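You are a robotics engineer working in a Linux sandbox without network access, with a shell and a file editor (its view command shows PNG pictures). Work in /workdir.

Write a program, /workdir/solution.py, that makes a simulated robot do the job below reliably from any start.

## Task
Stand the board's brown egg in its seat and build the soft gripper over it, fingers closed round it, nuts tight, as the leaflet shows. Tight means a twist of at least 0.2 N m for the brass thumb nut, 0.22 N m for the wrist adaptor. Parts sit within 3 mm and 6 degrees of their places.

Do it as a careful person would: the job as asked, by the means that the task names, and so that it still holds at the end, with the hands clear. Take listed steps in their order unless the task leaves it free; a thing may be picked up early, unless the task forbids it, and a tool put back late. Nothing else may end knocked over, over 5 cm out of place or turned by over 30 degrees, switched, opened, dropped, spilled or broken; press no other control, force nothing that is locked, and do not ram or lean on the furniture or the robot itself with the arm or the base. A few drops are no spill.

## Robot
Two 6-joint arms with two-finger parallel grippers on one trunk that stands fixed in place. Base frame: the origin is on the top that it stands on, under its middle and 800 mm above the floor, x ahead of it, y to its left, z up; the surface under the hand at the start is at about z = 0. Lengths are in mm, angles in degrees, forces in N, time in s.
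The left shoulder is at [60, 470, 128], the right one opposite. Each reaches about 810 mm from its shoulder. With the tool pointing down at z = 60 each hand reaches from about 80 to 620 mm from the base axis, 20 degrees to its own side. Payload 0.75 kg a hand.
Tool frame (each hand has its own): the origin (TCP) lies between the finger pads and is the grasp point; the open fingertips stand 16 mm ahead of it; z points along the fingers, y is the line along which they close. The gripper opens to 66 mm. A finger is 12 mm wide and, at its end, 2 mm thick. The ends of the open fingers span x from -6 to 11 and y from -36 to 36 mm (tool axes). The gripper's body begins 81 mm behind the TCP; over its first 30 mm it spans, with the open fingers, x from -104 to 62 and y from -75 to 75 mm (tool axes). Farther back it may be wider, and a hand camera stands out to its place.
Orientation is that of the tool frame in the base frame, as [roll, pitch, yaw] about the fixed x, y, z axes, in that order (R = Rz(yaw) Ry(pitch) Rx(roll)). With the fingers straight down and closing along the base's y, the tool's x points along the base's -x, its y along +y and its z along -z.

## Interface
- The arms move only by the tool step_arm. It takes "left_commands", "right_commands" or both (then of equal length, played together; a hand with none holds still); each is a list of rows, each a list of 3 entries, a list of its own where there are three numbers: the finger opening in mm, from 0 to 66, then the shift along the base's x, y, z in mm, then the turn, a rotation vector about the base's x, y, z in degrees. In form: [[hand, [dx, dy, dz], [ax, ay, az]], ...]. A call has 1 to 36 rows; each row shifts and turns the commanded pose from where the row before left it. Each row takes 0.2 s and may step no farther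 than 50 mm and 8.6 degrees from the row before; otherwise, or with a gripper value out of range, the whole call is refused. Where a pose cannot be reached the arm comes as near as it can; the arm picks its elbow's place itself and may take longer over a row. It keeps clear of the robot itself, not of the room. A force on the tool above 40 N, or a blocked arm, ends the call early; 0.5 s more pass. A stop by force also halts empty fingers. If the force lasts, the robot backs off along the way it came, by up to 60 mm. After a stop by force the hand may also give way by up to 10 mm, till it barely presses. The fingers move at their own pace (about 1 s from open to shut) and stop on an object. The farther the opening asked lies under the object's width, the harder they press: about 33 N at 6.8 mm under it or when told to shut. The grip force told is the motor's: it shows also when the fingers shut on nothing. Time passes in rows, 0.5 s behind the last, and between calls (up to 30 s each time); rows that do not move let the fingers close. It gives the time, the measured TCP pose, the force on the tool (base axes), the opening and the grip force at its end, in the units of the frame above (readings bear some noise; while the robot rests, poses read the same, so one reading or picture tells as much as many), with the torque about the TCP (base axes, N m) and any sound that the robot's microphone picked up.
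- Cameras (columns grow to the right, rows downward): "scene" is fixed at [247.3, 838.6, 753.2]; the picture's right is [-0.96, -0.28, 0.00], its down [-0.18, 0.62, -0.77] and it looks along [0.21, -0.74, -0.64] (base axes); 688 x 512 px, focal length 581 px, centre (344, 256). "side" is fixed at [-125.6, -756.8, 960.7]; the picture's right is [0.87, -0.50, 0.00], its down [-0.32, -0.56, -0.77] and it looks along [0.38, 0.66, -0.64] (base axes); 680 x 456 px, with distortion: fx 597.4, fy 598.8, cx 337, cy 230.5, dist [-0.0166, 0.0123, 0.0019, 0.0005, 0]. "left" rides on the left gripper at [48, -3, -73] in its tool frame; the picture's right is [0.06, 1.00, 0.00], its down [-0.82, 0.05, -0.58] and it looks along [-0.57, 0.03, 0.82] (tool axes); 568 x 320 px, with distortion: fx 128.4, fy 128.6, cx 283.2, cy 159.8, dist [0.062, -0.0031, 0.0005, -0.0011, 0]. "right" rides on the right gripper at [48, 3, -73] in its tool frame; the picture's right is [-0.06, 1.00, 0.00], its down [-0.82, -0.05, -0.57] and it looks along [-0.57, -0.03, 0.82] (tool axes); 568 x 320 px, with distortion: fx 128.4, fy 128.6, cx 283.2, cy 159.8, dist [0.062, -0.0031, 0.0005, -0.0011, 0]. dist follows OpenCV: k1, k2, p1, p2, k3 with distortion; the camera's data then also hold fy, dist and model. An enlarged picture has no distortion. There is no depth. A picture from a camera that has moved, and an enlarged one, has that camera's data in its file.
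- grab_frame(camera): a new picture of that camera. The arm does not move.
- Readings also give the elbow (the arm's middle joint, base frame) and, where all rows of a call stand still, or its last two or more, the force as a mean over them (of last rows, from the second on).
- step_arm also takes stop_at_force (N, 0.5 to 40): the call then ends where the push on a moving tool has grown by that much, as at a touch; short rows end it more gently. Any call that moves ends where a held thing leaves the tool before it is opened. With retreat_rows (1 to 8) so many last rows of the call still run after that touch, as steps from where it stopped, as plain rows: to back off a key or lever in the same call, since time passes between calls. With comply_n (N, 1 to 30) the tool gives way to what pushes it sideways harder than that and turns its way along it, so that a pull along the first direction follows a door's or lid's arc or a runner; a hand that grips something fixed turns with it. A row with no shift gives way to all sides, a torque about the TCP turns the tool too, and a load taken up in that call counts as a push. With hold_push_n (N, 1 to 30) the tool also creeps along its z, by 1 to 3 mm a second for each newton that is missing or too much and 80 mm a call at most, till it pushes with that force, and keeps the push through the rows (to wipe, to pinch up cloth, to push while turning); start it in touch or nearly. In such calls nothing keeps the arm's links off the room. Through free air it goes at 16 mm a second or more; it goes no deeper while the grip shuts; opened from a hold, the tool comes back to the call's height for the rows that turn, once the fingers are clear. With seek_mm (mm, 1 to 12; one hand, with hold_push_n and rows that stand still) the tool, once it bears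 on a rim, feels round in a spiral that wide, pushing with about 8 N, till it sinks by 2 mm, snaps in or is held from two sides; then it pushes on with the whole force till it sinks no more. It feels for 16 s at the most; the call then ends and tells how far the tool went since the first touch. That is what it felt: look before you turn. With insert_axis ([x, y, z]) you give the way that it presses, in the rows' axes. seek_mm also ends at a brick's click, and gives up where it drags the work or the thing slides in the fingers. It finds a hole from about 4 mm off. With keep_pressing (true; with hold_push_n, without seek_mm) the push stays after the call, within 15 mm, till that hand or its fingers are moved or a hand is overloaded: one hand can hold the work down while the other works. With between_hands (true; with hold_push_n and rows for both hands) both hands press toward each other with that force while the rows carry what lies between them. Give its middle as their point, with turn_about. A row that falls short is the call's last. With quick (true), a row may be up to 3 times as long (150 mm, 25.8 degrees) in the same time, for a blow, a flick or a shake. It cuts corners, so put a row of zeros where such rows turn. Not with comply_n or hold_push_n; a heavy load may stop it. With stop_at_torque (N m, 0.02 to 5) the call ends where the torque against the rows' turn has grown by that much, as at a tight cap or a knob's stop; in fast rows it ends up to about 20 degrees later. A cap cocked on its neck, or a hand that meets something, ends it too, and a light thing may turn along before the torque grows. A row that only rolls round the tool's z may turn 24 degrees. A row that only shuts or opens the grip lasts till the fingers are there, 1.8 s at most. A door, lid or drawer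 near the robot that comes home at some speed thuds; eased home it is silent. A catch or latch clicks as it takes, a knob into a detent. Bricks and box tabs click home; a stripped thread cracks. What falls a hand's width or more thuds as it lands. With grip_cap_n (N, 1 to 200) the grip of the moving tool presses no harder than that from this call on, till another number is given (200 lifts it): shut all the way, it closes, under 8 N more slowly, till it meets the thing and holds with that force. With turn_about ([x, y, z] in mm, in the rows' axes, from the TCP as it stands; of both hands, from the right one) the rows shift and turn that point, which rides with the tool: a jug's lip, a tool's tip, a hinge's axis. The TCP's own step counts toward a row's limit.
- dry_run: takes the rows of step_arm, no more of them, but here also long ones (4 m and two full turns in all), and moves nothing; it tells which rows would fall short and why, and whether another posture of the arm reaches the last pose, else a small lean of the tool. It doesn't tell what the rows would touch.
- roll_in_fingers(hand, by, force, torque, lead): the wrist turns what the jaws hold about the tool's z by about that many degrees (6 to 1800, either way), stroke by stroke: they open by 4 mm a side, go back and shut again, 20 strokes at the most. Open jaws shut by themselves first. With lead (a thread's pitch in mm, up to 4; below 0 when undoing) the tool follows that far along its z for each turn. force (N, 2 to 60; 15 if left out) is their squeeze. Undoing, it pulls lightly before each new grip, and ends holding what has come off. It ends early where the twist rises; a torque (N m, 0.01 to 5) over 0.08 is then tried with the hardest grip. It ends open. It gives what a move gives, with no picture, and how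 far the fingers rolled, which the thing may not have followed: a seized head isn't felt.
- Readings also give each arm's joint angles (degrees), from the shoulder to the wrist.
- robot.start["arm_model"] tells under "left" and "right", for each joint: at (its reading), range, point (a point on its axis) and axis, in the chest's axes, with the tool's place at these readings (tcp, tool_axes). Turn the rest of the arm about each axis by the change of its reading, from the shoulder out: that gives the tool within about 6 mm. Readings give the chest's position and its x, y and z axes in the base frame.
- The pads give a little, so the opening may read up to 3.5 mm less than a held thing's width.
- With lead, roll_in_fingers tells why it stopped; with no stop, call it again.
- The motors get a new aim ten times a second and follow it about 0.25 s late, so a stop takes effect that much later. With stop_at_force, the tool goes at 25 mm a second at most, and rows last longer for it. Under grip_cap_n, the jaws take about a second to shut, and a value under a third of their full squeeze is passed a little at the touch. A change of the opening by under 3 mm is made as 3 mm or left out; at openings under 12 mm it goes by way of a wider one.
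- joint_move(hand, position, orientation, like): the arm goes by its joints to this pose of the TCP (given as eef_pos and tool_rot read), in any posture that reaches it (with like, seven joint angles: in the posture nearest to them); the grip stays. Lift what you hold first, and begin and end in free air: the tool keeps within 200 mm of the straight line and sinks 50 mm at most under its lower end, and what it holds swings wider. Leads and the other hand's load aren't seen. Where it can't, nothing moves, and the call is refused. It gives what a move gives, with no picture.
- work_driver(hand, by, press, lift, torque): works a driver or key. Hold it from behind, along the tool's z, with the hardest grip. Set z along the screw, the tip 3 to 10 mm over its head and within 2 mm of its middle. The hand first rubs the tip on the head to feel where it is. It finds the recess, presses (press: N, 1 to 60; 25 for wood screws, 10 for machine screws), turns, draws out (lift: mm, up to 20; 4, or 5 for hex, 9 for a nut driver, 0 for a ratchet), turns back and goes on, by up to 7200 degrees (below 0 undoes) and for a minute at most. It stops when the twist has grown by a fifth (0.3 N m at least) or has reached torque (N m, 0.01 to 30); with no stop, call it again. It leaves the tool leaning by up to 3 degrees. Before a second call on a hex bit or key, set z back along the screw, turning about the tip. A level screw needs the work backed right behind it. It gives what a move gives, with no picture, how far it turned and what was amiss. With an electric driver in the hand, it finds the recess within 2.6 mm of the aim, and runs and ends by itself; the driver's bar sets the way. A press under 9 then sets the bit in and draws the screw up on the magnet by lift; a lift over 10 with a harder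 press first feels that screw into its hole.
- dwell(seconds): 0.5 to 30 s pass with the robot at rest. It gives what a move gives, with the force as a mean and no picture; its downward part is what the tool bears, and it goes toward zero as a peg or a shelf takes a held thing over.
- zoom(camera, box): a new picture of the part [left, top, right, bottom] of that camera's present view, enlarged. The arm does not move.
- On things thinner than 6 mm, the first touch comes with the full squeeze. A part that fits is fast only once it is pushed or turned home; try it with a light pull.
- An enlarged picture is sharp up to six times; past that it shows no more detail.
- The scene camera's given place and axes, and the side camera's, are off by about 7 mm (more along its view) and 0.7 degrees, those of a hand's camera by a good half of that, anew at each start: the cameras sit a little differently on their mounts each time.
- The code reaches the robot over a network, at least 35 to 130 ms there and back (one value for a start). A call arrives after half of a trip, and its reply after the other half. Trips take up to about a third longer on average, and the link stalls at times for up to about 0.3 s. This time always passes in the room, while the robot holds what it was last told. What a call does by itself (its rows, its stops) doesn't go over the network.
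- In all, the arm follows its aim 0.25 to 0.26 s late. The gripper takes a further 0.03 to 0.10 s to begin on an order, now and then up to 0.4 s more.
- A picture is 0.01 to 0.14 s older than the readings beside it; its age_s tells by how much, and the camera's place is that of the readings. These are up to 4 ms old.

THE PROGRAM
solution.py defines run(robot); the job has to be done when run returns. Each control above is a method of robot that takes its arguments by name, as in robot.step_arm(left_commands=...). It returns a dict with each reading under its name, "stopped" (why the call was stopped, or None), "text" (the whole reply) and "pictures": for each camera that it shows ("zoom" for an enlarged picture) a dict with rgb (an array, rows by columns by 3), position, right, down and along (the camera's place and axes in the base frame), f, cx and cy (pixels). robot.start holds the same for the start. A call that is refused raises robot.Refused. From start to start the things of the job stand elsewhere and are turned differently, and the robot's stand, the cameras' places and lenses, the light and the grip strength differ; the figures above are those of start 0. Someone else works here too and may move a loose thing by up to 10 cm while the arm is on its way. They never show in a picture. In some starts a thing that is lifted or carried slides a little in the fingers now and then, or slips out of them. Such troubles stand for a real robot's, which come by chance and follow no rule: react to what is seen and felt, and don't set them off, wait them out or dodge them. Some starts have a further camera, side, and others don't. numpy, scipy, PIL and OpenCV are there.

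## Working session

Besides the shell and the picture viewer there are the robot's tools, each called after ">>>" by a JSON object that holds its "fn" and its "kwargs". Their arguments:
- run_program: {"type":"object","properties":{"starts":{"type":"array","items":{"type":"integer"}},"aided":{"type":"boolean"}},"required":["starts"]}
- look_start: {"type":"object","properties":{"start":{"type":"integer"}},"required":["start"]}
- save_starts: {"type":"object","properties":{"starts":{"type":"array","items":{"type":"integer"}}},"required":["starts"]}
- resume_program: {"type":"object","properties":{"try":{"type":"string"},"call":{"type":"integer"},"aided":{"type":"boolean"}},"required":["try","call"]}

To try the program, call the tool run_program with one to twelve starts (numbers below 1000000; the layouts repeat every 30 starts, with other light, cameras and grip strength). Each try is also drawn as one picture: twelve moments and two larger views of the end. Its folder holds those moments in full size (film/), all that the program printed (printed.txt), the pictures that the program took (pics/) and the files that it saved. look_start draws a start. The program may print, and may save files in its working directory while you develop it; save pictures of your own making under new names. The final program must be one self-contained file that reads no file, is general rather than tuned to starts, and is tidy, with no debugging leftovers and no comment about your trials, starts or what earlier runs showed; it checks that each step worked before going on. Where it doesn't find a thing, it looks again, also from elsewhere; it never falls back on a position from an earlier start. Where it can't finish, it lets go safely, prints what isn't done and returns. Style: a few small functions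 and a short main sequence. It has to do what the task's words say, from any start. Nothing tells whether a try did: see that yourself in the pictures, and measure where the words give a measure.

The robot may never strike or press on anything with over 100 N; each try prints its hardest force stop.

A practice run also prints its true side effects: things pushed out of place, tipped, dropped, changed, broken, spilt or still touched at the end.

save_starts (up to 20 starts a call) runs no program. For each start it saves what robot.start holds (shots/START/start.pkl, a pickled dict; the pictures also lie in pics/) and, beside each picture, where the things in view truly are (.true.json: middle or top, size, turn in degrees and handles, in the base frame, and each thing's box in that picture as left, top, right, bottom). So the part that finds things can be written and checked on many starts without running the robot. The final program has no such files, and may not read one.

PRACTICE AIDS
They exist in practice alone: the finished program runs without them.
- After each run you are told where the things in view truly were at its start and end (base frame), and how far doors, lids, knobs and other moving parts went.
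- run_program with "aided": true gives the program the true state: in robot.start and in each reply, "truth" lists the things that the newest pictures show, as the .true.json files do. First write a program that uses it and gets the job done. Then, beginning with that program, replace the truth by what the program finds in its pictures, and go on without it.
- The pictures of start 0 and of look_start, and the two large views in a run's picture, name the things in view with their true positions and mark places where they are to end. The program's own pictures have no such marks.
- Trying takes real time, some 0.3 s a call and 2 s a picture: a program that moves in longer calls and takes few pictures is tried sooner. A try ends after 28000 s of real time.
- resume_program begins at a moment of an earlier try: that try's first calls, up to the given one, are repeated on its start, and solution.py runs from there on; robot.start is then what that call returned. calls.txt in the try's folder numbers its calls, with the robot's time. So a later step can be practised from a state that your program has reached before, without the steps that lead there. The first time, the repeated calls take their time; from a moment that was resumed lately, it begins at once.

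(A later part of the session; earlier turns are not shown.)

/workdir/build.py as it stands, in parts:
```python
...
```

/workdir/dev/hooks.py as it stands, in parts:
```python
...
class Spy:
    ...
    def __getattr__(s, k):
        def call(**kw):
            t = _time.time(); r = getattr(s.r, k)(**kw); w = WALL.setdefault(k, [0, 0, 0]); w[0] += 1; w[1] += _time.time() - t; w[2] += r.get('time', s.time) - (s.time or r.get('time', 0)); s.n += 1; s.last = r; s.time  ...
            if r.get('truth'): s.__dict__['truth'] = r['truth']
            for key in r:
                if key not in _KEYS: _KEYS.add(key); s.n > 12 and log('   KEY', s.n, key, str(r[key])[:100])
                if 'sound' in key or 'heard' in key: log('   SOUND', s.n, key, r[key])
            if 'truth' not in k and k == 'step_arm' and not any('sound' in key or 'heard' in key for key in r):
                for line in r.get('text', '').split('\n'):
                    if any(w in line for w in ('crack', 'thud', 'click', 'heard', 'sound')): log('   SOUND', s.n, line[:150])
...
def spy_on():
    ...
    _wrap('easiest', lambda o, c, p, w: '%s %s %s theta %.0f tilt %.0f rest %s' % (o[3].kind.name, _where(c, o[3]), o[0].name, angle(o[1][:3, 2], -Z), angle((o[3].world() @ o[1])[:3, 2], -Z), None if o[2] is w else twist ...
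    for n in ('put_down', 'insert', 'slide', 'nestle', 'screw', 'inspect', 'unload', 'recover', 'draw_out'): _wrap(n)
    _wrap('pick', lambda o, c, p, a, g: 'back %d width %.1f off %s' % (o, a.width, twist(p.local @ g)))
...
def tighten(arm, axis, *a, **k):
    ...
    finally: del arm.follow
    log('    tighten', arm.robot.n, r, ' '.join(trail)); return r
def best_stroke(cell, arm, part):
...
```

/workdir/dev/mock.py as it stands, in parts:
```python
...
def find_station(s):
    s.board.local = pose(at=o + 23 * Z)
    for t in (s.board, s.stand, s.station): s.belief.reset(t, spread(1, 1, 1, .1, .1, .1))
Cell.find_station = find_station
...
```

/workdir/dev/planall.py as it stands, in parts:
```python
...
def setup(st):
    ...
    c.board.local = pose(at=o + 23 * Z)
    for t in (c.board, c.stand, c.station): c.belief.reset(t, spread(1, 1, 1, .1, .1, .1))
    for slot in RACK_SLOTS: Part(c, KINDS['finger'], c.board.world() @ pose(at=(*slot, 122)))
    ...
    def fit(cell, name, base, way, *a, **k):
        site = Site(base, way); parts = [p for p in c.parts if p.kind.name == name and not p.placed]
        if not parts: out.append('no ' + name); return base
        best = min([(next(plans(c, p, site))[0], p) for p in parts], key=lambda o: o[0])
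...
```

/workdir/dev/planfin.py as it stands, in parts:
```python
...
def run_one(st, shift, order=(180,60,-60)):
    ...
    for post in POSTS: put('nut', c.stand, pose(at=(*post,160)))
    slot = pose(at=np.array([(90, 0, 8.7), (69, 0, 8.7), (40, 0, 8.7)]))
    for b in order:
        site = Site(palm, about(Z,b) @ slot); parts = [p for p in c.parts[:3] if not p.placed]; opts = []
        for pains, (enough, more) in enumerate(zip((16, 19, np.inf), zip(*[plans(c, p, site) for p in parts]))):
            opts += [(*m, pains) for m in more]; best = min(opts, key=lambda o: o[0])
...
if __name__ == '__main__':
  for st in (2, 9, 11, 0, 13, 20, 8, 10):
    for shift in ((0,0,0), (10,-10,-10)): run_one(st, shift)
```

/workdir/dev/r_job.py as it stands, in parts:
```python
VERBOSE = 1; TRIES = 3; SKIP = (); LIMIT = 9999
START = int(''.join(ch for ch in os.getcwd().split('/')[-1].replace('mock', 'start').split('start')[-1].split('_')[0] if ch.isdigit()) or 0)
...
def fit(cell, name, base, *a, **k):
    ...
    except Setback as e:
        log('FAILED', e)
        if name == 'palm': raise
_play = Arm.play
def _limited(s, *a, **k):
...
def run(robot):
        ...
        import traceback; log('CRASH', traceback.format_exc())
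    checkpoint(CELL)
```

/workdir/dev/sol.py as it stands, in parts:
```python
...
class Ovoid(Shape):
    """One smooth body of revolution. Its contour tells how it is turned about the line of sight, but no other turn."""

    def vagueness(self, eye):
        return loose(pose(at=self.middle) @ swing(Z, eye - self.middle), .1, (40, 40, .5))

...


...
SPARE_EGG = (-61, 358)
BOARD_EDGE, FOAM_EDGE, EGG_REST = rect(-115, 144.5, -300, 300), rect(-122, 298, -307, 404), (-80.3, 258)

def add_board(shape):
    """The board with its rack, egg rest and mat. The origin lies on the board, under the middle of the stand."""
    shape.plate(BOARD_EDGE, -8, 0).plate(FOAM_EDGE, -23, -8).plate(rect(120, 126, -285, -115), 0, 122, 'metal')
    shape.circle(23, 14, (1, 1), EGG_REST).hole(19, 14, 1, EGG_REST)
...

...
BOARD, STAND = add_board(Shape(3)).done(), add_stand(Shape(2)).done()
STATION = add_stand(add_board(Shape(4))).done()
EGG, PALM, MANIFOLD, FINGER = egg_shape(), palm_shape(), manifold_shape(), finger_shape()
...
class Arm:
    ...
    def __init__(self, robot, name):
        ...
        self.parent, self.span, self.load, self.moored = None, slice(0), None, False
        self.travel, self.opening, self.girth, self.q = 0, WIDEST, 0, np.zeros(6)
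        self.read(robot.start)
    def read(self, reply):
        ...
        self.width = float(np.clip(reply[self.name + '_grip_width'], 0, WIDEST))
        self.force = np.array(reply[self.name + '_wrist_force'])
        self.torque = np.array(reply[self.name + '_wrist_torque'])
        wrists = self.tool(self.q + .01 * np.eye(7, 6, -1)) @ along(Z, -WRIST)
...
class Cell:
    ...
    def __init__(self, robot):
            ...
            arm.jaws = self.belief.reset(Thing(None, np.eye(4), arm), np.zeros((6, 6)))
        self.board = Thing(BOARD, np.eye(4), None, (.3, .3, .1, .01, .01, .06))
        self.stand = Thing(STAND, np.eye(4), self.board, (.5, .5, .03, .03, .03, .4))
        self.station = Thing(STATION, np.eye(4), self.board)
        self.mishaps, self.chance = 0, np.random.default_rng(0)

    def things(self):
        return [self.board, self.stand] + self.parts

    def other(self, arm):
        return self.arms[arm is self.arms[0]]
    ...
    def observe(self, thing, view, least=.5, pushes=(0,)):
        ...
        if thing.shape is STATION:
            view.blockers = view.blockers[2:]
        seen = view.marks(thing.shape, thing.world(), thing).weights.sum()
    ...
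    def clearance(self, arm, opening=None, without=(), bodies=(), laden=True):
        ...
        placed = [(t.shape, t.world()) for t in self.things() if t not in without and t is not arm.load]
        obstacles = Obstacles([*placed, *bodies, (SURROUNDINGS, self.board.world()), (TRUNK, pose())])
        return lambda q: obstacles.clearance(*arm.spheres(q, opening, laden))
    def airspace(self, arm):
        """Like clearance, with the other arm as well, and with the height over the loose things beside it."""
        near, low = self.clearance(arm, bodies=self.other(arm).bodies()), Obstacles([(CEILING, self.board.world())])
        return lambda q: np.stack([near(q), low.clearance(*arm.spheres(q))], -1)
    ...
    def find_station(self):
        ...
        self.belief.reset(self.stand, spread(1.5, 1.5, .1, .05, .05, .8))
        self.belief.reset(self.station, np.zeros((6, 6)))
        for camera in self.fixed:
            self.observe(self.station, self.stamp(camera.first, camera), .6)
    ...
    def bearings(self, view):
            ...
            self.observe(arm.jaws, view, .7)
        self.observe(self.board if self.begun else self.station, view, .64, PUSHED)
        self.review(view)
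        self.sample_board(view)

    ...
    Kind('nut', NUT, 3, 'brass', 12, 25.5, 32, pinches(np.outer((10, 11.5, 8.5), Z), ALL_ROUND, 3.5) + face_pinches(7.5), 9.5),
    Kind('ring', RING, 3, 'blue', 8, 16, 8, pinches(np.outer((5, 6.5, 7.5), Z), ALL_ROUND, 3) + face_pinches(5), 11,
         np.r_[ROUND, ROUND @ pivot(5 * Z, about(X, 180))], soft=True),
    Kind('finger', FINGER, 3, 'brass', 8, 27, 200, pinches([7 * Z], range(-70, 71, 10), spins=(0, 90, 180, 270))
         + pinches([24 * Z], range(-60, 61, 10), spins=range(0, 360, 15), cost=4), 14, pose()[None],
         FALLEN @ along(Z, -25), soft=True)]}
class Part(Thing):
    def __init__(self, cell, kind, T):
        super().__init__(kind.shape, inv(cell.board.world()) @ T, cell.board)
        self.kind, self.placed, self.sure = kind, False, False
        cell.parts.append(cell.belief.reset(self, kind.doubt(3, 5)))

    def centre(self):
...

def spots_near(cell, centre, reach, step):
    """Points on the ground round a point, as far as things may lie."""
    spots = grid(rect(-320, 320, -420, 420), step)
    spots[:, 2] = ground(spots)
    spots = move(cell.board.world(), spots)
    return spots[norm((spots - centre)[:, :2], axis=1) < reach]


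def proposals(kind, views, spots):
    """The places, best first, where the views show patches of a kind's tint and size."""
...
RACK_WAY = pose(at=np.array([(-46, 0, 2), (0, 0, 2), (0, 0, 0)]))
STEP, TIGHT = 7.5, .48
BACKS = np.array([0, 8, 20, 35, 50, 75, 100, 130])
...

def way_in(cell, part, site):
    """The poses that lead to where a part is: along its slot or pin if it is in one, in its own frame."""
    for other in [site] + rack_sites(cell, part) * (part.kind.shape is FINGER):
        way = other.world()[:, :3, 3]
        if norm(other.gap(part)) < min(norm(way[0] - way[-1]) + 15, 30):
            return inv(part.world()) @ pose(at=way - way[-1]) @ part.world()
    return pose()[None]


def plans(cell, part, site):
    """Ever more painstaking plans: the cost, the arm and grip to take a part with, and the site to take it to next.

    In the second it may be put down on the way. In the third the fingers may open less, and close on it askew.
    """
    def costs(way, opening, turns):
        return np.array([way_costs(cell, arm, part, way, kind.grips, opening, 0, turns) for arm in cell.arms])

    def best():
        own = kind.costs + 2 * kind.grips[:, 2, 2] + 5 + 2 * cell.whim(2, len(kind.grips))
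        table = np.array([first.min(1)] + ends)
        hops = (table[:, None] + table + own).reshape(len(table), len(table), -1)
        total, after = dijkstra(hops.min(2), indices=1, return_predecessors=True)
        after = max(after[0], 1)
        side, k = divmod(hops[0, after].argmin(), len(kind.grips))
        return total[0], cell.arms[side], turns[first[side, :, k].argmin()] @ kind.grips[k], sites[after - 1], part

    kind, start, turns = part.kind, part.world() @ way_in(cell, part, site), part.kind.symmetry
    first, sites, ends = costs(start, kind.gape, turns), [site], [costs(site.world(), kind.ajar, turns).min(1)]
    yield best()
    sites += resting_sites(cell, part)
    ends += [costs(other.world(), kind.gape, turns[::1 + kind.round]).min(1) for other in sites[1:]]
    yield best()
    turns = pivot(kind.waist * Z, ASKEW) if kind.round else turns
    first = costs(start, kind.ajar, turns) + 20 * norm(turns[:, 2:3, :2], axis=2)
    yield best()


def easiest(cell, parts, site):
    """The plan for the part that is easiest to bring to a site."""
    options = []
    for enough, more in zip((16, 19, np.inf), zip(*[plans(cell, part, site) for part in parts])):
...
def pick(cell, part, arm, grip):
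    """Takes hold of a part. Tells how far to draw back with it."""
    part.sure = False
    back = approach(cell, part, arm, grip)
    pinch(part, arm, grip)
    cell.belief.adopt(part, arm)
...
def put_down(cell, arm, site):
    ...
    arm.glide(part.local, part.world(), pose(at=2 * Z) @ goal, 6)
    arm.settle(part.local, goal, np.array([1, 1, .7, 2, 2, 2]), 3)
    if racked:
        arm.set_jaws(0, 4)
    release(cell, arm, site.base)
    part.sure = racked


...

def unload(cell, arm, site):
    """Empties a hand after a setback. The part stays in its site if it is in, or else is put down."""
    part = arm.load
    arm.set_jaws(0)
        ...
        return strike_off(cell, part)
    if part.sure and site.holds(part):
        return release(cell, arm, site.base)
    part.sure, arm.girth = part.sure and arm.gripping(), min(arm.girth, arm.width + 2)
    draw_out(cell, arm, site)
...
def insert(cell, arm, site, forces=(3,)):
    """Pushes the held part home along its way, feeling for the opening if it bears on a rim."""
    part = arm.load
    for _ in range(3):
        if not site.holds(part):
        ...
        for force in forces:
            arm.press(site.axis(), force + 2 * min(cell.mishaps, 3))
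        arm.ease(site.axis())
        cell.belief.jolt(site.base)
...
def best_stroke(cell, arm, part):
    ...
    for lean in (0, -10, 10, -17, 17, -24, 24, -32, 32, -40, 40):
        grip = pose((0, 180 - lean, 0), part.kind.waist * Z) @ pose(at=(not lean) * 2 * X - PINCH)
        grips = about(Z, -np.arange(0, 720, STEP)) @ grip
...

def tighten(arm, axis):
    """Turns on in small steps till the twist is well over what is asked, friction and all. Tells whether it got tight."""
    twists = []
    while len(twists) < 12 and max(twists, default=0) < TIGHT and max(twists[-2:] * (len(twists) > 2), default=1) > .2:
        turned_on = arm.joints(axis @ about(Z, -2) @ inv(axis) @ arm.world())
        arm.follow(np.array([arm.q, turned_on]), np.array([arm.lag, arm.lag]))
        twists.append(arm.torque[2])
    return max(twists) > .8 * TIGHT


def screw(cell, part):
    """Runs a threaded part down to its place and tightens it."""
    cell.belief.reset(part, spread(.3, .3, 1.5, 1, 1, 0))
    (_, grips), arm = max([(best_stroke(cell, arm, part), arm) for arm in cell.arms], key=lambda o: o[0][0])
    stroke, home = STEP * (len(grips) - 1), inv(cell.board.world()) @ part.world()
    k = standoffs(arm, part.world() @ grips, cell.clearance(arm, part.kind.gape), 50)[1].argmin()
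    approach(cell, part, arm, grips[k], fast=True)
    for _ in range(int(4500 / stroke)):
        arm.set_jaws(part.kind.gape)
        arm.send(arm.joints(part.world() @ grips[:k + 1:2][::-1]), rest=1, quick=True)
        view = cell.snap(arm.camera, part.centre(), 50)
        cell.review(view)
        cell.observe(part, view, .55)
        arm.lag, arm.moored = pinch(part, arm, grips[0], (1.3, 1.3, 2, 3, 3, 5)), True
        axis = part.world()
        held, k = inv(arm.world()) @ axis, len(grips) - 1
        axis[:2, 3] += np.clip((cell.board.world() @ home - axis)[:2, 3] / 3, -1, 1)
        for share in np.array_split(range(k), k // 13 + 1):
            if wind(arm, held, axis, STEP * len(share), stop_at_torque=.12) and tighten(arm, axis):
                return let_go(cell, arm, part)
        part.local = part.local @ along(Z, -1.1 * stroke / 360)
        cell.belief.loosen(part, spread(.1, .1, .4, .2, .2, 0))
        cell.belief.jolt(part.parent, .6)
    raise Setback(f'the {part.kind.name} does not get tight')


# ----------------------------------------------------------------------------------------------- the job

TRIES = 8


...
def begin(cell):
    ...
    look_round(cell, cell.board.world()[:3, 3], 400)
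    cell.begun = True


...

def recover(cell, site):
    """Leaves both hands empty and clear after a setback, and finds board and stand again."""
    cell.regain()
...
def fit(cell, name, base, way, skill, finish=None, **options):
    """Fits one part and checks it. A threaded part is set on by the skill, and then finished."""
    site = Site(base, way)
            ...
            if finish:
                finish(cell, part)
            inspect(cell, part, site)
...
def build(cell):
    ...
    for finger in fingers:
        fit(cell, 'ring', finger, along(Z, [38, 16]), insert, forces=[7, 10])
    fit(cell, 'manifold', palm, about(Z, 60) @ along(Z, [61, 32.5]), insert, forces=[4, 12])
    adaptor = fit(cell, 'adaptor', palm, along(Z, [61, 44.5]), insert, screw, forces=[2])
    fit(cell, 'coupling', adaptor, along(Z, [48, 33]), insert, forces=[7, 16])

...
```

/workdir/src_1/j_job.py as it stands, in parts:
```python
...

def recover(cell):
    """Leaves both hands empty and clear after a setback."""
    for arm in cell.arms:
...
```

```bash
cd /workdir; cat > /tmp/e1.py <<'EOF'
exec(open('/tmp/ed.py').read())
# --- mat apart from the board
sub('b_shapes', '''"""The board with its rack, egg rest and mat. The origin lies on the board, under the middle of the stand."""
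    shape.plate(BOARD_EDGE, -8, 0).plate(FOAM_EDGE, -23, -8).plate(rect(120, 126, -285, -115), 0, 122, 'metal')''',
'''"""The board with its rack and egg rest. The origin lies on the board, under the middle of the stand."""
    shape.plate(BOARD_EDGE, -8, 0).plate(rect(120, 126, -285, -115), 0, 122, 'metal')''')
sub('b_shapes', '''STATION = add_stand(add_board(Shape(4))).done()''',
'''MAT = Shape(4).plate(MAT_EDGE, -23, -8).done()
STATION = add_stand(add_board(Shape(4))).plate(MAT_EDGE, -23, -8).done()''')
sub('b_shapes', 'BOARD_EDGE, FOAM_EDGE, EGG_REST', 'BOARD_EDGE, MAT_EDGE, EGG_REST')
sub('g_cell', '''        self.board = Thing(BOARD, np.eye(4), None, (.3, .3, .1, .01, .01, .06))
''', '''        self.board = Thing(BOARD, np.eye(4), None, (.45, .45, .05, .01, .01, .08))
        self.mat = Thing(MAT, np.eye(4), self.board)
''')
sub('g_cell', 'return [self.board, self.stand] + self.parts', 'return [self.board, self.stand, self.mat] + self.parts')
sub('g_cell', 'view.blockers = view.blockers[2:]', 'view.blockers = view.blockers[3:]')
sub('g_cell', '(SURROUNDINGS, self.board.world())', '(SURROUNDINGS, self.mat.world())')
sub('g_cell', '(CEILING, self.board.world())', '(CEILING, self.mat.world())')
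sub('g_cell', '''        self.belief.reset(self.station, np.zeros((6, 6)))
''', '''        self.belief.reset(self.mat, spread(1, 1, .3, .02, .02, .1))
        self.belief.reset(self.station, np.zeros((6, 6)))
''')
sub('g_cell', '''        self.observe(self.board if self.begun else self.station, view, .64, PUSHED)
        self.review(view)
''', '''        for thing in (self.board, self.mat) if self.begun else [self.station]:
            self.observe(thing, view, .64, (0,) if thing is self.mat else PUSHED)
        self.review(view)
''')
sub('g_cell', '''    def other(self, arm):''', '''    def support(self, point):
        """What a loose thing at this point lies on."""
        return self.board if within(BOARD_EDGE, move(inv(self.board.world()), point)) else self.mat

    def other(self, arm):''')
sub('h_parts', '''        super().__init__(kind.shape, inv(cell.board.world()) @ T, cell.board)
        self.kind, self.placed, self.sure = kind, False, False
        cell.parts.append(cell.belief.reset(self, kind.doubt(3, 5)))
''', '''        super().__init__(kind.shape, T)
        self.kind, self.placed, self.sure, self.hops, self.rescues = kind, False, False, 0, 0
        self.lay(cell, T, kind.doubt(3, 5))

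    def lay(self, cell, T, doubt):
        """Counts the part among those that lie loose, at this pose."""
        self.parent = cell.support(move(T, self.shape.middle))
        self.local = inv(self.parent.world()) @ T
        cell.parts.append(cell.belief.reset(self, doubt))
''')
fn('h_parts', 'ground', '')
fn('h_parts', 'spots_near', '''
def spots_near(cell, centre, reach, step):
    """Points on table, mat and board round a point, as far as things may lie."""
    spots = grid(rect(-320, 320, -420, 420), step)
    on_board = within(BOARD_EDGE, move(inv(cell.board.world()) @ cell.mat.world(), spots))
    spots[:, 2] = np.select([on_board, within(MAT_EDGE, spots)], [0, -8], -23)
    spots = move(cell.mat.world(), spots)
    return spots[norm((spots - centre)[:, :2], axis=1) < reach]
''')
sub('j_job', '''    cell.begun = True
''', '''    cell.belief.adopt(cell.mat, None)
    cell.begun = True
''')
# --- rivals
fn('h_parts', 'confirm', '''
def best_fit(cell, kind, views, centre, poses=()):
    """The best fit of a kind near a point, also in these likely poses, and how much it looks like that kind."""
    found = candidates(cell, kind, views, spots_near(cell, centre, 15 + kind.patch, 2), 2)
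    found.append(identify(kind.shape, pose(at=-centre) @ poses if len(poses) else kind.poses, centre, views))
    return max(found, key=lambda item: item[0])[1:]


def is_coupling(cell, ring, views):
    """The coupling's collar looks like a ring. Tells whether that is what was fitted, and notes it if so."""
    kind, centre = KINDS['coupling'], move(ring.pose, RING.middle)
    fit, _ = best_fit(cell, kind, views, centre)
    merits = [(other.score - .5) * other.seen ** .5 for other in (fit, ring)]
    if merits[0] < merits[1] or norm(move(fit.pose, COUPLING.middle) - centre) > 14:
        return False
    cell.parts[:] = [part for part in cell.parts if part.kind is not kind]
    Part(cell, kind, fit.pose)
    return True


def confirm(cell, part):
    """Looks at a loose part closely from two sides, or more if its ends look alike. If it isn't there, it is struck off."""
    kind, T, centre, views = part.kind, part.world(), part.centre(), []
    strike_off(cell, part)
    for _ in range(2):
        views.append(cell.examine(centre, kind.size + 18, views))
    fit, likeness = best_fit(cell, kind, views, centre, np.array([T, end_for_end(kind, T)]))
    if kind.shape is RING and (is_coupling(cell, fit, views) or fit.score < .64) or fit.score < .52 or likeness < .3:
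        raise Setback(f'the {kind.name} is not where it was seen')
    cell.refuted.pop()
    part.lay(cell, fit.pose, kind.doubt(1.5, 2.5))
    while len(views) < 5 and abs(endwise(part, views)) < 8:
        views.append(cell.examine(centre, kind.size + 18, views, [part]))
    if endwise(part, views) < 0:
        part.local = end_for_end(kind, part.local)
    cell.observe(part, views[-1])
    level(cell, part)
    part.sure = True
''')
sub('h_parts', "Kind('ring', RING, 3, 'blue', 8, 16, 8,", "Kind('ring', RING, 3, 'blue', 8, 16, 3,")
sub('b_shapes', '''        return loose(pose(at=self.middle) @ swing(Z, eye - self.middle), .1, (40, 40, .5))''',
 '''        return loose(pose(np.degrees(np.arctan2(eye[1], eye[0])) * Z, self.middle), .1, (1.5, 40, 40))''')
sub('b_shapes', "Its contour tells how it is turned about the line of sight, but no other turn.", "Its contour tells how it leans to the sides, but no other turn.")
# --- arm: sound
sub('e_arm', "self.travel, self.opening, self.girth, self.q = 0, WIDEST, 0, np.zeros(6)", "self.travel, self.opening, self.girth, self.snaps, self.q = 0, WIDEST, 0, 0, np.zeros(6)")
sub('e_arm', "        self.force = np.array(reply[self.name + '_wrist_force'])\n", "        self.snaps += 'snap' in str(reply.get('heard'))\n        self.force = np.array(reply[self.name + '_wrist_force'])\n")
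sub('i_handling', '''    """Pushes the held part home along its way, feeling for the opening if it bears on a rim."""
    part = arm.load
''', '''    """Pushes the held part home ever harder, or till it snaps in. It feels for the opening if it bears on a rim."""
    part, snaps = arm.load, arm.snaps
''')
sub('i_handling', '''            arm.press(site.axis(), force + 2 * min(cell.mishaps, 3))
''', '''            if arm.snaps == snaps:
                arm.press(site.axis(), min(force + 2 * min(cell.mishaps, 3), 30))
''')
# --- planner
fn('i_handling', 'way_in', '''
def way_in(cell, part, site):
    """The poses that lead to where a part is, in its own frame: along its slot or pin if it is in one.

    A finger that hangs askew in the rack is set straight on the way.
    """
    for other in [site] + rack_sites(cell, part) * (part.kind.shape is FINGER):
        way, (off, askew) = other.world()[:, :3, 3], other.misfit(part)
        if off < min(norm(way[0] - way[-1]) + 15, 30) and (other is site or askew < 90):
            end = part.world() if other is site or askew < 6 else other.world()[-1]
            return np.r_[inv(part.world()) @ pose(at=way[:-1] - way[-1]) @ end, [pose()]]
    return pose()[None]
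''')
fn('i_handling', 'plans', '''
def plans(cell, part, site):
    """Ever more painstaking plans: the cost, the arm and grip to take a part with, and the site to take it to next.

    In the second it may be put down on the way. In the third the fingers may open less, and close on it askew.
    In the fourth they reach less far round it.
    """
    def costs(way, opening, turns):
        return np.array([way_costs(cell, arm, part, way, grips, opening, 0, turns) for arm in cell.arms])

    def best():
        own = kind.costs + 2 * grips[:, 2, 2] + 5 + 2 * cell.whim(2, len(grips))
        table = np.array([first.min(1)] + ends)
        hops = (table[:, None] + table + own).reshape(len(table), len(table), -1)
        total, after = dijkstra(hops.min(2), indices=1, return_predecessors=True)
        after = max(after[0], 1)
        side, k = divmod(hops[0, after].argmin(), len(grips))
        return total[0], cell.arms[side], turns[first[side, :, k].argmin()] @ grips[k], sites[after - 1], part

    kind, start, turns, grips = part.kind, part.world() @ way_in(cell, part, site), part.kind.symmetry, part.kind.grips
    first, sites, ends = costs(start, kind.gape, turns), [site], [costs(site.world(), kind.ajar, turns).min(1)]
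    yield best()
    sites += resting_sites(cell, part)
    ends += [costs(other.world(), kind.gape, turns[::1 + kind.round]).min(1) + 2 * part.hops for other in sites[1:]]
    yield best()
    turns = pivot(kind.waist * Z, ASKEW) if kind.round else turns
    for penalty in (0, 10):
        first = costs(start, kind.ajar, turns) + 20 * norm(turns[:, 2:3, :2], axis=2) + penalty
        yield best()
        grips = pose(at=grips[:, :3, 2] * (-2.5, -2.5, 0)) @ grips
''')
sub('i_handling', 'zip((16, 19, np.inf),', 'zip((16, 19, 35, np.inf),')
sub('i_handling', '''    part.sure = False
    back = approach(cell, part, arm, grip)
''', '''    part.sure, part.rescues = False, 0
    back = approach(cell, part, arm, grip)
''')
sub('i_handling', '''    arm.settle(part.local, goal, np.array([1, 1, .7, 2, 2, 2]), 3)
    if racked:
        arm.set_jaws(0, 4)
    release(cell, arm, site.base)
    part.sure = racked
''', '''    arm.settle(part.local, goal, np.array([1, 1 - racked / 2, .7, 2, 2, 2]), 3 + 3 * racked)
    if racked:
        arm.set_jaws(0, 4)
    release(cell, arm, site.base)
    part.sure, part.hops = racked, part.hops + 1
''')
sub('i_handling', '''    """Empties a hand after a setback. The part stays in its site if it is in, or else is put down."""
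''', '''    """Empties a hand after a setback. The part is put down, unless it is in its site or won't come away."""
''')
sub('i_handling', '''    if part.sure and site.holds(part):
        return release(cell, arm, site.base)
''', '''    part.rescues += 1
    if part.sure and site.holds(part) or part.rescues > 2:
        return release(cell, arm, site.base)
''')
# --- screwing
sub('i_handling', 'STEP, TIGHT = 7.5, .48', 'STEP, SNUG, TIGHT = 7.5, .22, .44')
sub('i_handling', "grip = pose((0, 180 - lean, 0), part.kind.waist * Z)", "grip = pose((0, 180 - lean, 0), (part.kind.waist + 1) * Z)")
fn('i_handling', 'tighten', '''
def tighten(arm, axis):
    """Turns on in small steps till the twist is well over what is asked, friction and all. Gives its peak."""
    twists = [0]
    while len(twists) < 12 and max(twists) < TIGHT:
        turned_on = arm.joints(axis @ about(Z, -2) @ inv(axis) @ arm.world())
        arm.follow(np.array([arm.q, turned_on]), np.array([arm.lag, arm.lag]))
        twists.append(arm.torque[2])
        if len(twists) > 4 and max(twists[-2:]) < max(SNUG, max(twists) - .08):
            break
    return max(twists)


def regrip(cell, arm, part, grips):
    """Opens the fingers, turns them back well above what lies under the part, and shuts them on it again."""
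    arm.set_jaws(part.kind.gape)
    way = grips[:effort(arm.q, arm.joints(part.world() @ grips)).argmin() + 1:2][::-1]
    lifts = np.minimum(3.5 * np.arange(len(way))[::-1], 7)
    arm.send(arm.joints(part.world() @ along(Z, lifts) @ way), rest=1, quick=True)
    view, before = cell.snap(arm.camera, part.centre(), 50), part.world()
    if not (cell.review(view) or cell.regain()) or norm((part.world() - before)[:3, 3]) > 7:
        raise Setback('the stand has moved')
    part.local = part.local @ about(Z, twist(inv(part.world()) @ before)[5])
    cell.observe(part, view, .55)
    arm.lag, arm.moored = pinch(part, arm, grips[0], (1.3, 1.3, 2, 3, 3, 5)), True


def stroke(arm, part, home, steps, longest):
    """Turns a part on by so many steps, some at a time, and draws it toward home. Gives the twist at the end."""
    axis = part.world()
    held = inv(arm.world()) @ axis
    axis[:2, 3] += np.clip((home - axis)[:2, 3] / 3, -1, 1)
    for share in np.array_split(range(steps), steps // longest + 1):
        stopped = wind(arm, held, axis, STEP * len(share), stop_at_torque=.1)
        if not arm.gripping():
            raise Setback(f'the fingers have slipped off the {part.kind.name}')
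        part.local = part.local @ along(Z, -1.1 * STEP * len(share) / 360)
        peak = tighten(arm, axis) if stopped or arm.torque[2] > SNUG else 0
        if peak > SNUG + .03:
            break
    return peak
''')
fn('i_handling', 'screw', '''
def screw(cell, part, site):
    """Runs a threaded part down to its place and tightens it. The stand may turn along at the end."""
    cell.belief.reset(part, spread(.3, .3, 1.5, 1, 1, 0))
    (_, grips), arm = max([(best_stroke(cell, arm, part), arm) for arm in cell.arms], key=lambda o: o[0][0])
    steps, home, peak, enough = len(grips) - 1, inv(cell.board.world()) @ part.world(), 0, TIGHT - .06
    k = standoffs(arm, part.world() @ grips, cell.clearance(arm, part.kind.gape), 50)[1].argmin()
    approach(cell, part, arm, grips[k], fast=True)
    for _ in range(600 // steps):
        regrip(cell, arm, part, grips)
        if peak > SNUG + .03:
            peak, enough = tighten(arm, part.world()), enough - .02
        else:
            peak = stroke(arm, part, cell.board.world() @ home, steps, 13 if site.shortfall(part) > 2 else 6)
        cell.belief.loosen(part, spread(.1, .1, .4, .2, .2, 0))
        cell.belief.jolt(part.parent, .6)
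        if peak > SNUG + .03:
            cell.belief.loosen(cell.stand, loose(inv(cell.stand.world()) @ part.world(), (1, 1, 0), (0, 0, 5)))
        if peak > enough:
            return let_go(cell, arm, part)
    raise Setback(f'the {part.kind.name} does not get tight')


def tamp(cell, part, site):
    """Presses a part down evenly, with a fingertip on either side of its middle."""
    (grips, _), = pinches([17 * Z], range(-30, 31, 10), 0, range(0, 360, 30))
    costs = [reach(cell, arm, part, part.world(), part.world() @ grips, part.kind.gape)[1] for arm in cell.arms]
    side, k = divmod(np.argmin(costs + 8 * grips[:, 2, 2] + cell.whim(len(grips))), len(grips))
    arm = cell.arms[side]
    approach(cell, part, arm, grips[k], fast=True)
    for force in (3, 14 + 4 * min(cell.mishaps, 3)):
        arm.press(site.axis(), force)
    arm.ease(site.axis())
    cell.belief.jolt(part, 2)
    let_go(cell, arm, part)
''')
sub('j_job', 'finish(cell, part)', 'finish(cell, part, site)')
sub('j_job', "insert, forces=[7, 10])", "insert)")
sub('j_job', "insert, forces=[4, 12])", "insert, tamp, forces=[4, 8])")
sub('j_job', "insert, forces=[7, 16])", "insert, forces=[7, 18, 24, 30])")
sub('j_job', 'A threaded part is set on by the skill, and then finished.', 'Some parts are set on by the skill, and finished after letting go.')
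sub('j_job', '''def recover(cell, site):''', '''def recover(cell):''')
sub('j_job', '''            unload(cell, arm, site)''', '''            unload(cell, arm, cell.site)''')
sub('j_job', '''    site = Site(base, way)
''', '''    site = cell.site = Site(base, way)
''')
sub('j_job', '''                recover(cell, site)
''', '''                recover(cell)
''')
sub('j_job', '''    recover(cell, site)
    raise''', '''    raise''')
sub('g_cell', "self.mishaps, self.chance = 0, np.random.default_rng(0)", "self.site, self.mishaps, self.chance = None, 0, np.random.default_rng(0)")
fn('j_job', 'run', '''
def withdraw(cell):
    """Leaves the hands empty and parked, as far as that can be done."""
    for cell.mishaps in range(5):
        try:
            if cell.mishaps or any(arm.load for arm in cell.arms):
                recover(cell)
            for arm in cell.arms:
                cell.go(arm, PARKED)
            return
        except (Setback, ValueError, cell.robot.Refused) as trouble:
            print(f'Not parked yet: {trouble}.')


def run(robot):
    cell = Cell(robot)
    try:
        begin(cell)
        build(cell)
    except Setback as trouble:
        print(f'Not finished: {trouble}, and the leaflet\\'s later steps are not done.')
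    withdraw(cell)
''')
EOF
python3 /tmp/e1.py && python3 build.py && cd dev && sed -i 's/zip((16, 19, np.inf)/zip((16, 19, 35, np.inf)/' planall.py planfin.py && sed -i 's/for t in (c.board, c.stand, c.station)/for t in (c.board, c.stand, c.mat, c.station)/' planall.py && export OMP_NUM_THREADS=1 && time python3 planfin.py
```

```text
2 [360. -50.] (0, 0, 0) 180: 8 y-256 r head lean0 from-180 q3 81 room6 > q3 54 | 60: 9 y-200 r head lean30 from-180 q3 102 room3 > q3 55 | -60: 8 y-144 r head lean30 from-90 q3 87 room3 > q3 90
2 [360. -50.] (10, -10, -10) 180: 8 y-256 r head lean30 from90 q3 70 room3 > q3 90 | 60: 9 y-200 r head lean30 from-180 q3 102 room3 > q3 56 | -60: 8 y-144 r head lean30 from-90 q3 87 room3 > q3 90
9 [360.   0.] (0, 0, 0) 180: 9 y-256 r head lean30 from90 q3 59 room3 > q3 78 | 60: 12 y-200 r barb lean40 from-180 q3 100 room17 > q3 51 | -60: 8 y-144 r head lean30 from-90 q3 80 room3 > q3 78
9 [360.   0.] (10, -10, -10) 180: 9 y-256 r head lean30 from90 q3 59 room3 > q3 79 | 60: 10 y-200 r head lean30 from-180 q3 94 room3 > q3 32 | -60: 8 y-144 r head lean30 from-90 q3 80 room3 > q3 78
11 [360.  50.] (0, 0, 0) 180: 13 y-256 r head lean20 from90 q3 50 room4 > q3 47 | 60: 14 y-200 l barb lean60 from105 q3 40 room5 > q3 105 | -60: 9 y-144 r head lean30 from-90 q3 72 room3 > q3 64
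11 [360.  50.] (10, -10, -10) 180: 13 y-256 r head lean20 from90 q3 50 room4 > q3 49 | 60: 14 y-200 l barb lean60 from105 q3 40 room5 > q3 106 | -60: 9 y-144 r head lean30 from-90 q3 72 room3 > q3 63
0 [360. 100.] (0, 0, 0) 180: 17D y-256 r head lean0 from-0 q3 57 room6 | 60: 11 y-144 l head lean40 from90 q3 43 room0 > q3 107 | -60: 9 y-200 r head lean40 from-90 q3 81 room2 > q3 59
0 [360. 100.] (10, -10, -10) 180: 17D y-256 r head lean0 from-0 q3 57 room6 | 60: 11 y-144 l head lean40 from90 q3 43 room1 > q3 104 | -60: 9 y-200 r head lean40 from-90 q3 81 room2 > q3 57
13 [360. 250.] (0, 0, 0) 180: 8 y-144 l head lean20 from180 q3 67 room4 > q3 87 | 60: 9 y-200 l head lean30 from180 q3 61 room3 > q3 93 | -60: 10 y-256 l head lean30 from90 q3 45 room3 > q3 57
13 [360. 250.] (10, -10, -10) 180: 8 y-144 l head lean20 from180 q3 67 room4 > q3 82 | 60: 9 y-200 l head lean30 from180 q3 61 room3 > q3 93 | -60: 12 y-256 l barb lean40 from165 q3 57 room19 > q3 96
20 [310.   0.] (0, 0, 0) 180: 8 y-256 r head lean30 from90 q3 73 room3 > q3 85 | 60: 9 y-200 r head lean30 from-180 q3 103 room3 > q3 47 | -60: 8 y-144 r head lean30 from-90 q3 92 room3 > q3 85
20 [310.   0.] (10, -10, -10) 180: 9 y-256 r head lean30 from90 q3 74 room3 > q3 84 | 60: 9 y-200 r head lean30 from-180 q3 103 room3 > q3 49 | -60: 8 y-144 r head lean30 from-90 q3 92 room3 > q3 84
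8 [310.  50.] (0, 0, 0) 180: 10 y-256 r head lean20 from90 q3 66 room4 > q3 58 | 60: 11 y-144 l head lean40 from90 q3 41 room0 > q3 103 | -60: 8 y-200 r head lean30 from-90 q3 93 room3 > q3 71
8 [310.  50.] (10, -10, -10) 180: 11 y-256 r head lean30 from90 q3 61 room3 > q3 71 | 60: 12 y-144 l head lean40 from90 q3 41 room1 > q3 101 | -60: 8 y-200 r head lean30 from-90 q3 93 room3 > q3 70
10 [310. 100.] (0, 0, 0) 180: 16D y-256 r head lean0 from-0 q3 71 room6 | 60: 10 y-144 l head lean30 from90 q3 45 room3 > q3 104 | -60: 9 y-200 r head lean30 from-90 q3 86 room3 > q3 53
10 [310. 100.] (10, -10, -10) 180: 16D y-256 r head lean0 from-0 q3 71 room6 | 60: 10 y-144 l head lean30 from90 q3 45 room3 > q3 101 | -60: 9 y-200 r head lean30 from-90 q3 86 room3 > q3 51
real	0m15.000s
user	0m14.843s
sys	0m0.088s
```

```bash
cd /workdir; cat > /tmp/e2.py <<'EOF'
exec(open('/tmp/ed.py').read())
sub('h_parts', '''pinches([7 * Z], range(-70, 71, 10), spins=(0, 90, 180, 270))
         + pinches([24 * Z], range(-60, 61, 10), spins=range(0, 360, 15), cost=4)''', '''pinches([7 * Z, 10 * Z], range(-70, 71, 10), spins=(0, 90, 180, 270))
         + pinches([27 * Z], range(-50, 51, 10), spins=range(0, 360, 15), cost=4)''')
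sub('j_job', '(90, 0, 8.7)', '(82, 0, 8.7)')
EOF
python3 /tmp/e2.py && python3 build.py && cd dev && sed -i 's/(90, 0, 8.7)/(82, 0, 8.7)/; s/for st in (2, 9, 11, 0, 13, 20, 8, 10):/for st in (2, 9, 11, 0, 8, 10):/; s/((0,0,0), (10,-10,-10))/((0,0,0), (10,-10,-10), (10,10,5))/' planfin.py && export OMP_NUM_THREADS=1 && time python3 planfin.py
```

```text
2 [360. -50.] (0, 0, 0) 180: 8 y-256 r head lean0 from-180 q3 81 room6 > q3 54 | 60: 9 y-200 r head lean30 from-180 q3 102 room3 > q3 59 | -60: 8 y-144 r head lean30 from-90 q3 86 room6 > q3 89
2 [360. -50.] (10, -10, -10) 180: 9 y-256 r head lean30 from90 q3 70 room6 > q3 90 | 60: 9 y-200 r head lean30 from-180 q3 102 room3 > q3 60 | -60: 8 y-144 r head lean30 from-90 q3 86 room6 > q3 89
2 [360. -50.] (10, 10, 5) 180: 9 y-256 r head lean10 from-0 q3 71 room5 > q3 60 | 60: 9 y-200 r head lean30 from-180 q3 102 room3 > q3 52 | -60: 9 y-144 r head lean40 from-90 q3 91 room5 > q3 94
9 [360.   0.] (0, 0, 0) 180: 9 y-256 r head lean30 from90 q3 59 room3 > q3 78 | 60: 10 y-200 r head lean30 from-180 q3 94 room3 > q3 36 | -60: 8 y-144 r head lean30 from-90 q3 80 room6 > q3 78
9 [360.   0.] (10, -10, -10) 180: 9 y-256 r head lean30 from90 q3 59 room3 > q3 79 | 60: 10 y-200 r head lean30 from-180 q3 94 room3 > q3 38 | -60: 8 y-144 r head lean30 from-90 q3 80 room6 > q3 77
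9 [360.   0.] (10, 10, 5) 180: 9 y-256 r head lean30 from90 q3 59 room3 > q3 72 | 60: 12 y-200 r barb lean40 from-180 q3 100 room18 > q3 47 | -60: 9 y-144 r head lean40 from-90 q3 87 room5 > q3 86
11 [360.  50.] (0, 0, 0) 180: 13 y-256 r head lean20 from90 q3 50 room4 > q3 47 | 60: 12 y-200 r barb lean50 from-180 q3 98 room16 > q3 52 | -60: 9 y-144 r head lean30 from-90 q3 72 room6 > q3 63
11 [360.  50.] (10, -10, -10) 180: 13 y-256 r head lean20 from90 q3 50 room4 > q3 49 | 60: 12 y-200 r barb lean50 from-180 q3 98 room16 > q3 53 | -60: 9 y-144 r head lean30 from-90 q3 72 room6 > q3 62
11 [360.  50.] (10, 10, 5) 180: 16D y-256 r head lean0 from-0 q3 68 room6 | 60: 12 y-200 r barb lean50 from-180 q3 98 room16 > q3 44 | -60: 9 y-144 r head lean40 from-90 q3 80 room5 > q3 72
0 [360. 100.] (0, 0, 0) 180: 17D y-256 r head lean0 from-0 q3 57 room6 | 60: 10 y-144 l head lean40 from90 q3 42 room3 > q3 106 | -60: 9 y-200 r head lean40 from-90 q3 81 room5 > q3 59
0 [360. 100.] (10, -10, -10) 180: 17D y-256 r head lean0 from-0 q3 57 room6 | 60: 11 y-144 l head lean40 from90 q3 42 room3 > q3 103 | -60: 9 y-200 r head lean40 from-90 q3 81 room5 > q3 56
0 [360. 100.] (10, 10, 5) 180: 18D y-256 r head lean0 from-0 q3 57 room6 | 60: 10 y-144 l head lean40 from90 q3 42 room3 > q3 106 | -60: 9 y-200 r head lean50 from-90 q3 86 room4 > q3 66
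8 [310.  50.] (0, 0, 0) 180: 10 y-256 r head lean20 from90 q3 66 room4 > q3 58 | 60: 10 y-144 l head lean40 from90 q3 40 room3 > q3 103 | -60: 8 y-200 r head lean30 from-90 q3 93 room6 > q3 71
8 [310.  50.] (10, -10, -10) 180: 11 y-256 r head lean30 from90 q3 61 room3 > q3 71 | 60: 11 y-200 r head lean30 from180 q3 95 room3 > q3 30 | -60: 9 y-144 r head lean30 from-90 q3 84 room6 > q3 70
8 [310.  50.] (10, 10, 5) 180: 11 y-256 r head lean20 from90 q3 66 room4 > q3 52 | 60: 10 y-144 l head lean40 from90 q3 40 room3 > q3 103 | -60: 9 y-200 r head lean30 from-90 q3 93 room6 > q3 67
10 [310. 100.] (0, 0, 0) 180: 16D y-256 r head lean0 from-0 q3 71 room6 | 60: 9 y-144 l head lean40 from90 q3 60 room3 > q3 112 | -60: 9 y-200 r head lean40 from-90 q3 93 room5 > q3 66
10 [310. 100.] (10, -10, -10) 180: 16D y-256 r head lean0 from-0 q3 71 room6 | 60: 10 y-144 l head lean40 from90 q3 60 room3 > q3 110 | -60: 9 y-200 r head lean40 from-90 q3 93 room5 > q3 63
10 [310. 100.] (10, 10, 5) 180: 16D y-256 r head lean0 from-0 q3 71 room6 | 60: 9 y-144 l head lean40 from90 q3 60 room3 > q3 112 | -60: 9 y-200 r head lean40 from-90 q3 93 room5 > q3 63
real	0m19.155s
user	0m19.063s
sys	0m0.088s
```

```bash
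cd /workdir; python3 - <<'EOF'
s=open('dev/hooks.py').read()
s=s.replace("""                if key not in _KEYS: _KEYS.add(key); s.n > 12 and log('   KEY', s.n, key, str(r[key])[:100])
""","")
s=s.replace("""            if r.get('truth'): s.__dict__['truth'] = r['truth']
""","""            if r.get('truth'):
                s.__dict__['truth'] = r['truth']; th = r['truth']; th = th.get('things', []) if isinstance(th, dict) else th
                for t in th:
                    if t.get('name') == 'test egg' and t['centre'][2] > 70 and t.get('tilt', 0) != _G.get('_TILT'):
                        _G['_TILT'] = t.get('tilt', 0); log('   EGG', s.n, 't %.0f' % s.time, k, 'tilt', _G['_TILT'], t['centre'], t['yaw'])
""")
s=s.replace("'put_down', 'insert', 'slide', 'nestle', 'screw',","'put_down', 'insert', 'slide', 'nestle', 'screw', 'tamp', 'withdraw',")
s=s.replace("log('    tighten', arm.robot.n, r,","log('    tighten', arm.robot.n, '%.2f' % r,")
open('dev/hooks.py','w').write(s)
s=open('dev/r_job.py').read()
s=s.replace("""        log('FAILED', e)
        if name == 'palm': raise
""","""        log('FAILED', e); raise
""").replace("VERBOSE = 1; TRIES = 3;","VERBOSE = 1; TRIES = 4;")
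s=s.replace("""    checkpoint(CELL)""","""    checkpoint(CELL); _G['LIMIT'] = 99999
    withdraw(CELL)
    for camera in CELL.fixed: CELL.snap(camera); log_truth(CELL, 'end')""")
open('dev/r_job.py','w').write(s)
EOF
cat > dev/config.py <<'EOF'
LIMIT = 1000
def peek(tag):
    c = _G['CELL']
    for camera in c.fixed:
        c.snap(camera, move(c.stand.world(), 60 * Z), 60); th = c.robot.last.get('truth') or []
        th = th.get('things', []) if isinstance(th, dict) else th
        if any(t.get('name') == 'test egg' for t in th): break
    log('   peek', tag, c.robot.n, 't %.0f' % c.robot.time, _G.get('_TILT'))
_stroke, _regrip, _screw0 = stroke, regrip, screw
def stroke(*a):
    r = _stroke(*a); peek('stroke'); return r
def regrip(*a):
    r = _regrip(*a); peek('regrip'); return r
def screw(c, *a):
    peek('before')
    if not _G.get('_WAITED'):
        _G['_WAITED'] = 1
        for k in range(3): c.robot.dwell(seconds=30); peek('dwell')
        return _screw0(c, *a)
    raise TimeUp
EOF
python3 build.py hooks.py r_job.py && cd dev && export OMP_NUM_THREADS=1 && grep -n "dwell\|truth" mock.py | head
```

```text
7:from truth import truth
41:o, things = truth(st)
```

```bash
cd /workdir/dev; cp config.py /tmp/config_egg.py; echo "LIMIT = 9999" > config.py; export OMP_NUM_THREADS=1; time python3 mock.py 9 2>&1 | tail -5; grep -E "^(FIT|PRINT|FAILED|ENDED|TIME|CRASH)" /tmp/mock9/log.txt | tr '\n' ';' | cut -c1-1500; grep -A12 CRASH /tmp/mock9/log.txt | head -40; cp /tmp/config_egg.py config.py
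```

```text
CRASH Traceback (most recent call last):;
CRASH Traceback (most recent call last):
  File "<string>", line 2538, in run
  File "<string>", line 2383, in start
  File "<string>", line 2112, in begin
  File "<string>", line 711, in adopt
  File "<string>", line 689, in slope
ValueError: operands could not be broadcast together with shapes (6,0) (6,6) (6,0) 

CHECKPOINT 34 t 55 wall 2 cpu 2 {'step_arm': [14, 0, 46], 'zoom': [20, 0, 6]}
withdraw calls 34-35 t 59 cpu 0.0 
real	0m2.201s
user	0m2.078s
sys	0m0.121s
```

```bash
cd /workdir/dev; grep -n "station" mock.py; sed -i 's/(c.board, c.stand, c.station)/(c.board, c.stand, c.mat, c.station)/; s/(s.board, s.stand, s.station)/(s.board, s.stand, s.mat, s.station)/' mock.py; sed -n 36,90p mock.py
```

```text
42:def find_station(s):
44:    for t in (s.board, s.stand, s.station): s.belief.reset(t, spread(1, 1, 1, .1, .1, .1))
45:Cell.find_station = find_station
    s.robot.zoom(); import copy
    return s.stamp(copy.copy(camera.first), camera)
Cell.snap = snap; Cell.observe = lambda *a, **k: True; endwise = lambda *a: 99; Cell.sample_board = lambda *a: None
FRICTION = FRICTION * 1e-3
NAMES = {'egg seat': 'seat', 'test egg': 'egg', 'gripper palm': 'palm', 'seal ring': 'ring', 'air manifold': 'manifold', 'brass thumb nut': 'nut', 'wrist adaptor': 'adaptor', 'inlet coupling': 'coupling'}
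o, things = truth(st)
def find_station(s):
    s.board.local = pose(at=o + 23 * Z)
    for t in (s.board, s.stand, s.mat, s.station): s.belief.reset(t, spread(1, 1, 1, .1, .1, .1))
Cell.find_station = find_station
def true_pose(kind, t):
    return about(Z, t['yaw'])[:3, :3], t
def true_pose(kind, t):
    tilt = t.get('tilt', 0)
    R = about(Z, t['yaw']) @ about(Y, tilt)
    pts = kind.shape.points
    return pose(at=np.array(t['centre'], float)) @ R @ pose(at=-(pts.min(0) + pts.max(0)) / 2)
def search(cell, views, spots):
    if len(cell.parts) > 3: return
    for t in things:
        if t['name'] in NAMES:
            kind = KINDS[NAMES[t['name']]]; Part(cell, kind, true_pose(kind, t))
def confirm(cell, part):
    views = []
    for _ in range(2): views.append(cell.examine(part.centre(), part.kind.shape.radius + 18, views, [part]))
    part.sure = True
SKIP = sys.argv[2].split(',') if len(sys.argv) > 2 else (); LIMIT = 9999; TRIES = 2
def save(*a): pass
run(Mock())
```

```bash
cd /workdir/dev; echo "LIMIT = 9999" > config.py; export OMP_NUM_THREADS=1; time python3 mock.py 9 2>&1 | tail -5; grep -E "^(FIT|PRINT|FAILED|ENDED|TIME|CRASH)" /tmp/mock9/log.txt | tr '\n' ';' | cut -c1-1500; grep -A12 CRASH /tmp/mock9/log.txt | head -40; cp /tmp/config_egg.py config.py
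```

```text
FIT seat 1;FIT egg 1;FIT palm 1;FIT nut 1;FIT nut 2;FIT nut 3;FIT finger 1;FIT finger 2;FIT finger 3;FIT ring 1;FIT ring 2;FIT ring 3;FIT manifold 1;FIT adaptor 1;FIT coupling 1;
real	0m26.700s
user	0m26.378s
sys	0m0.320s
```

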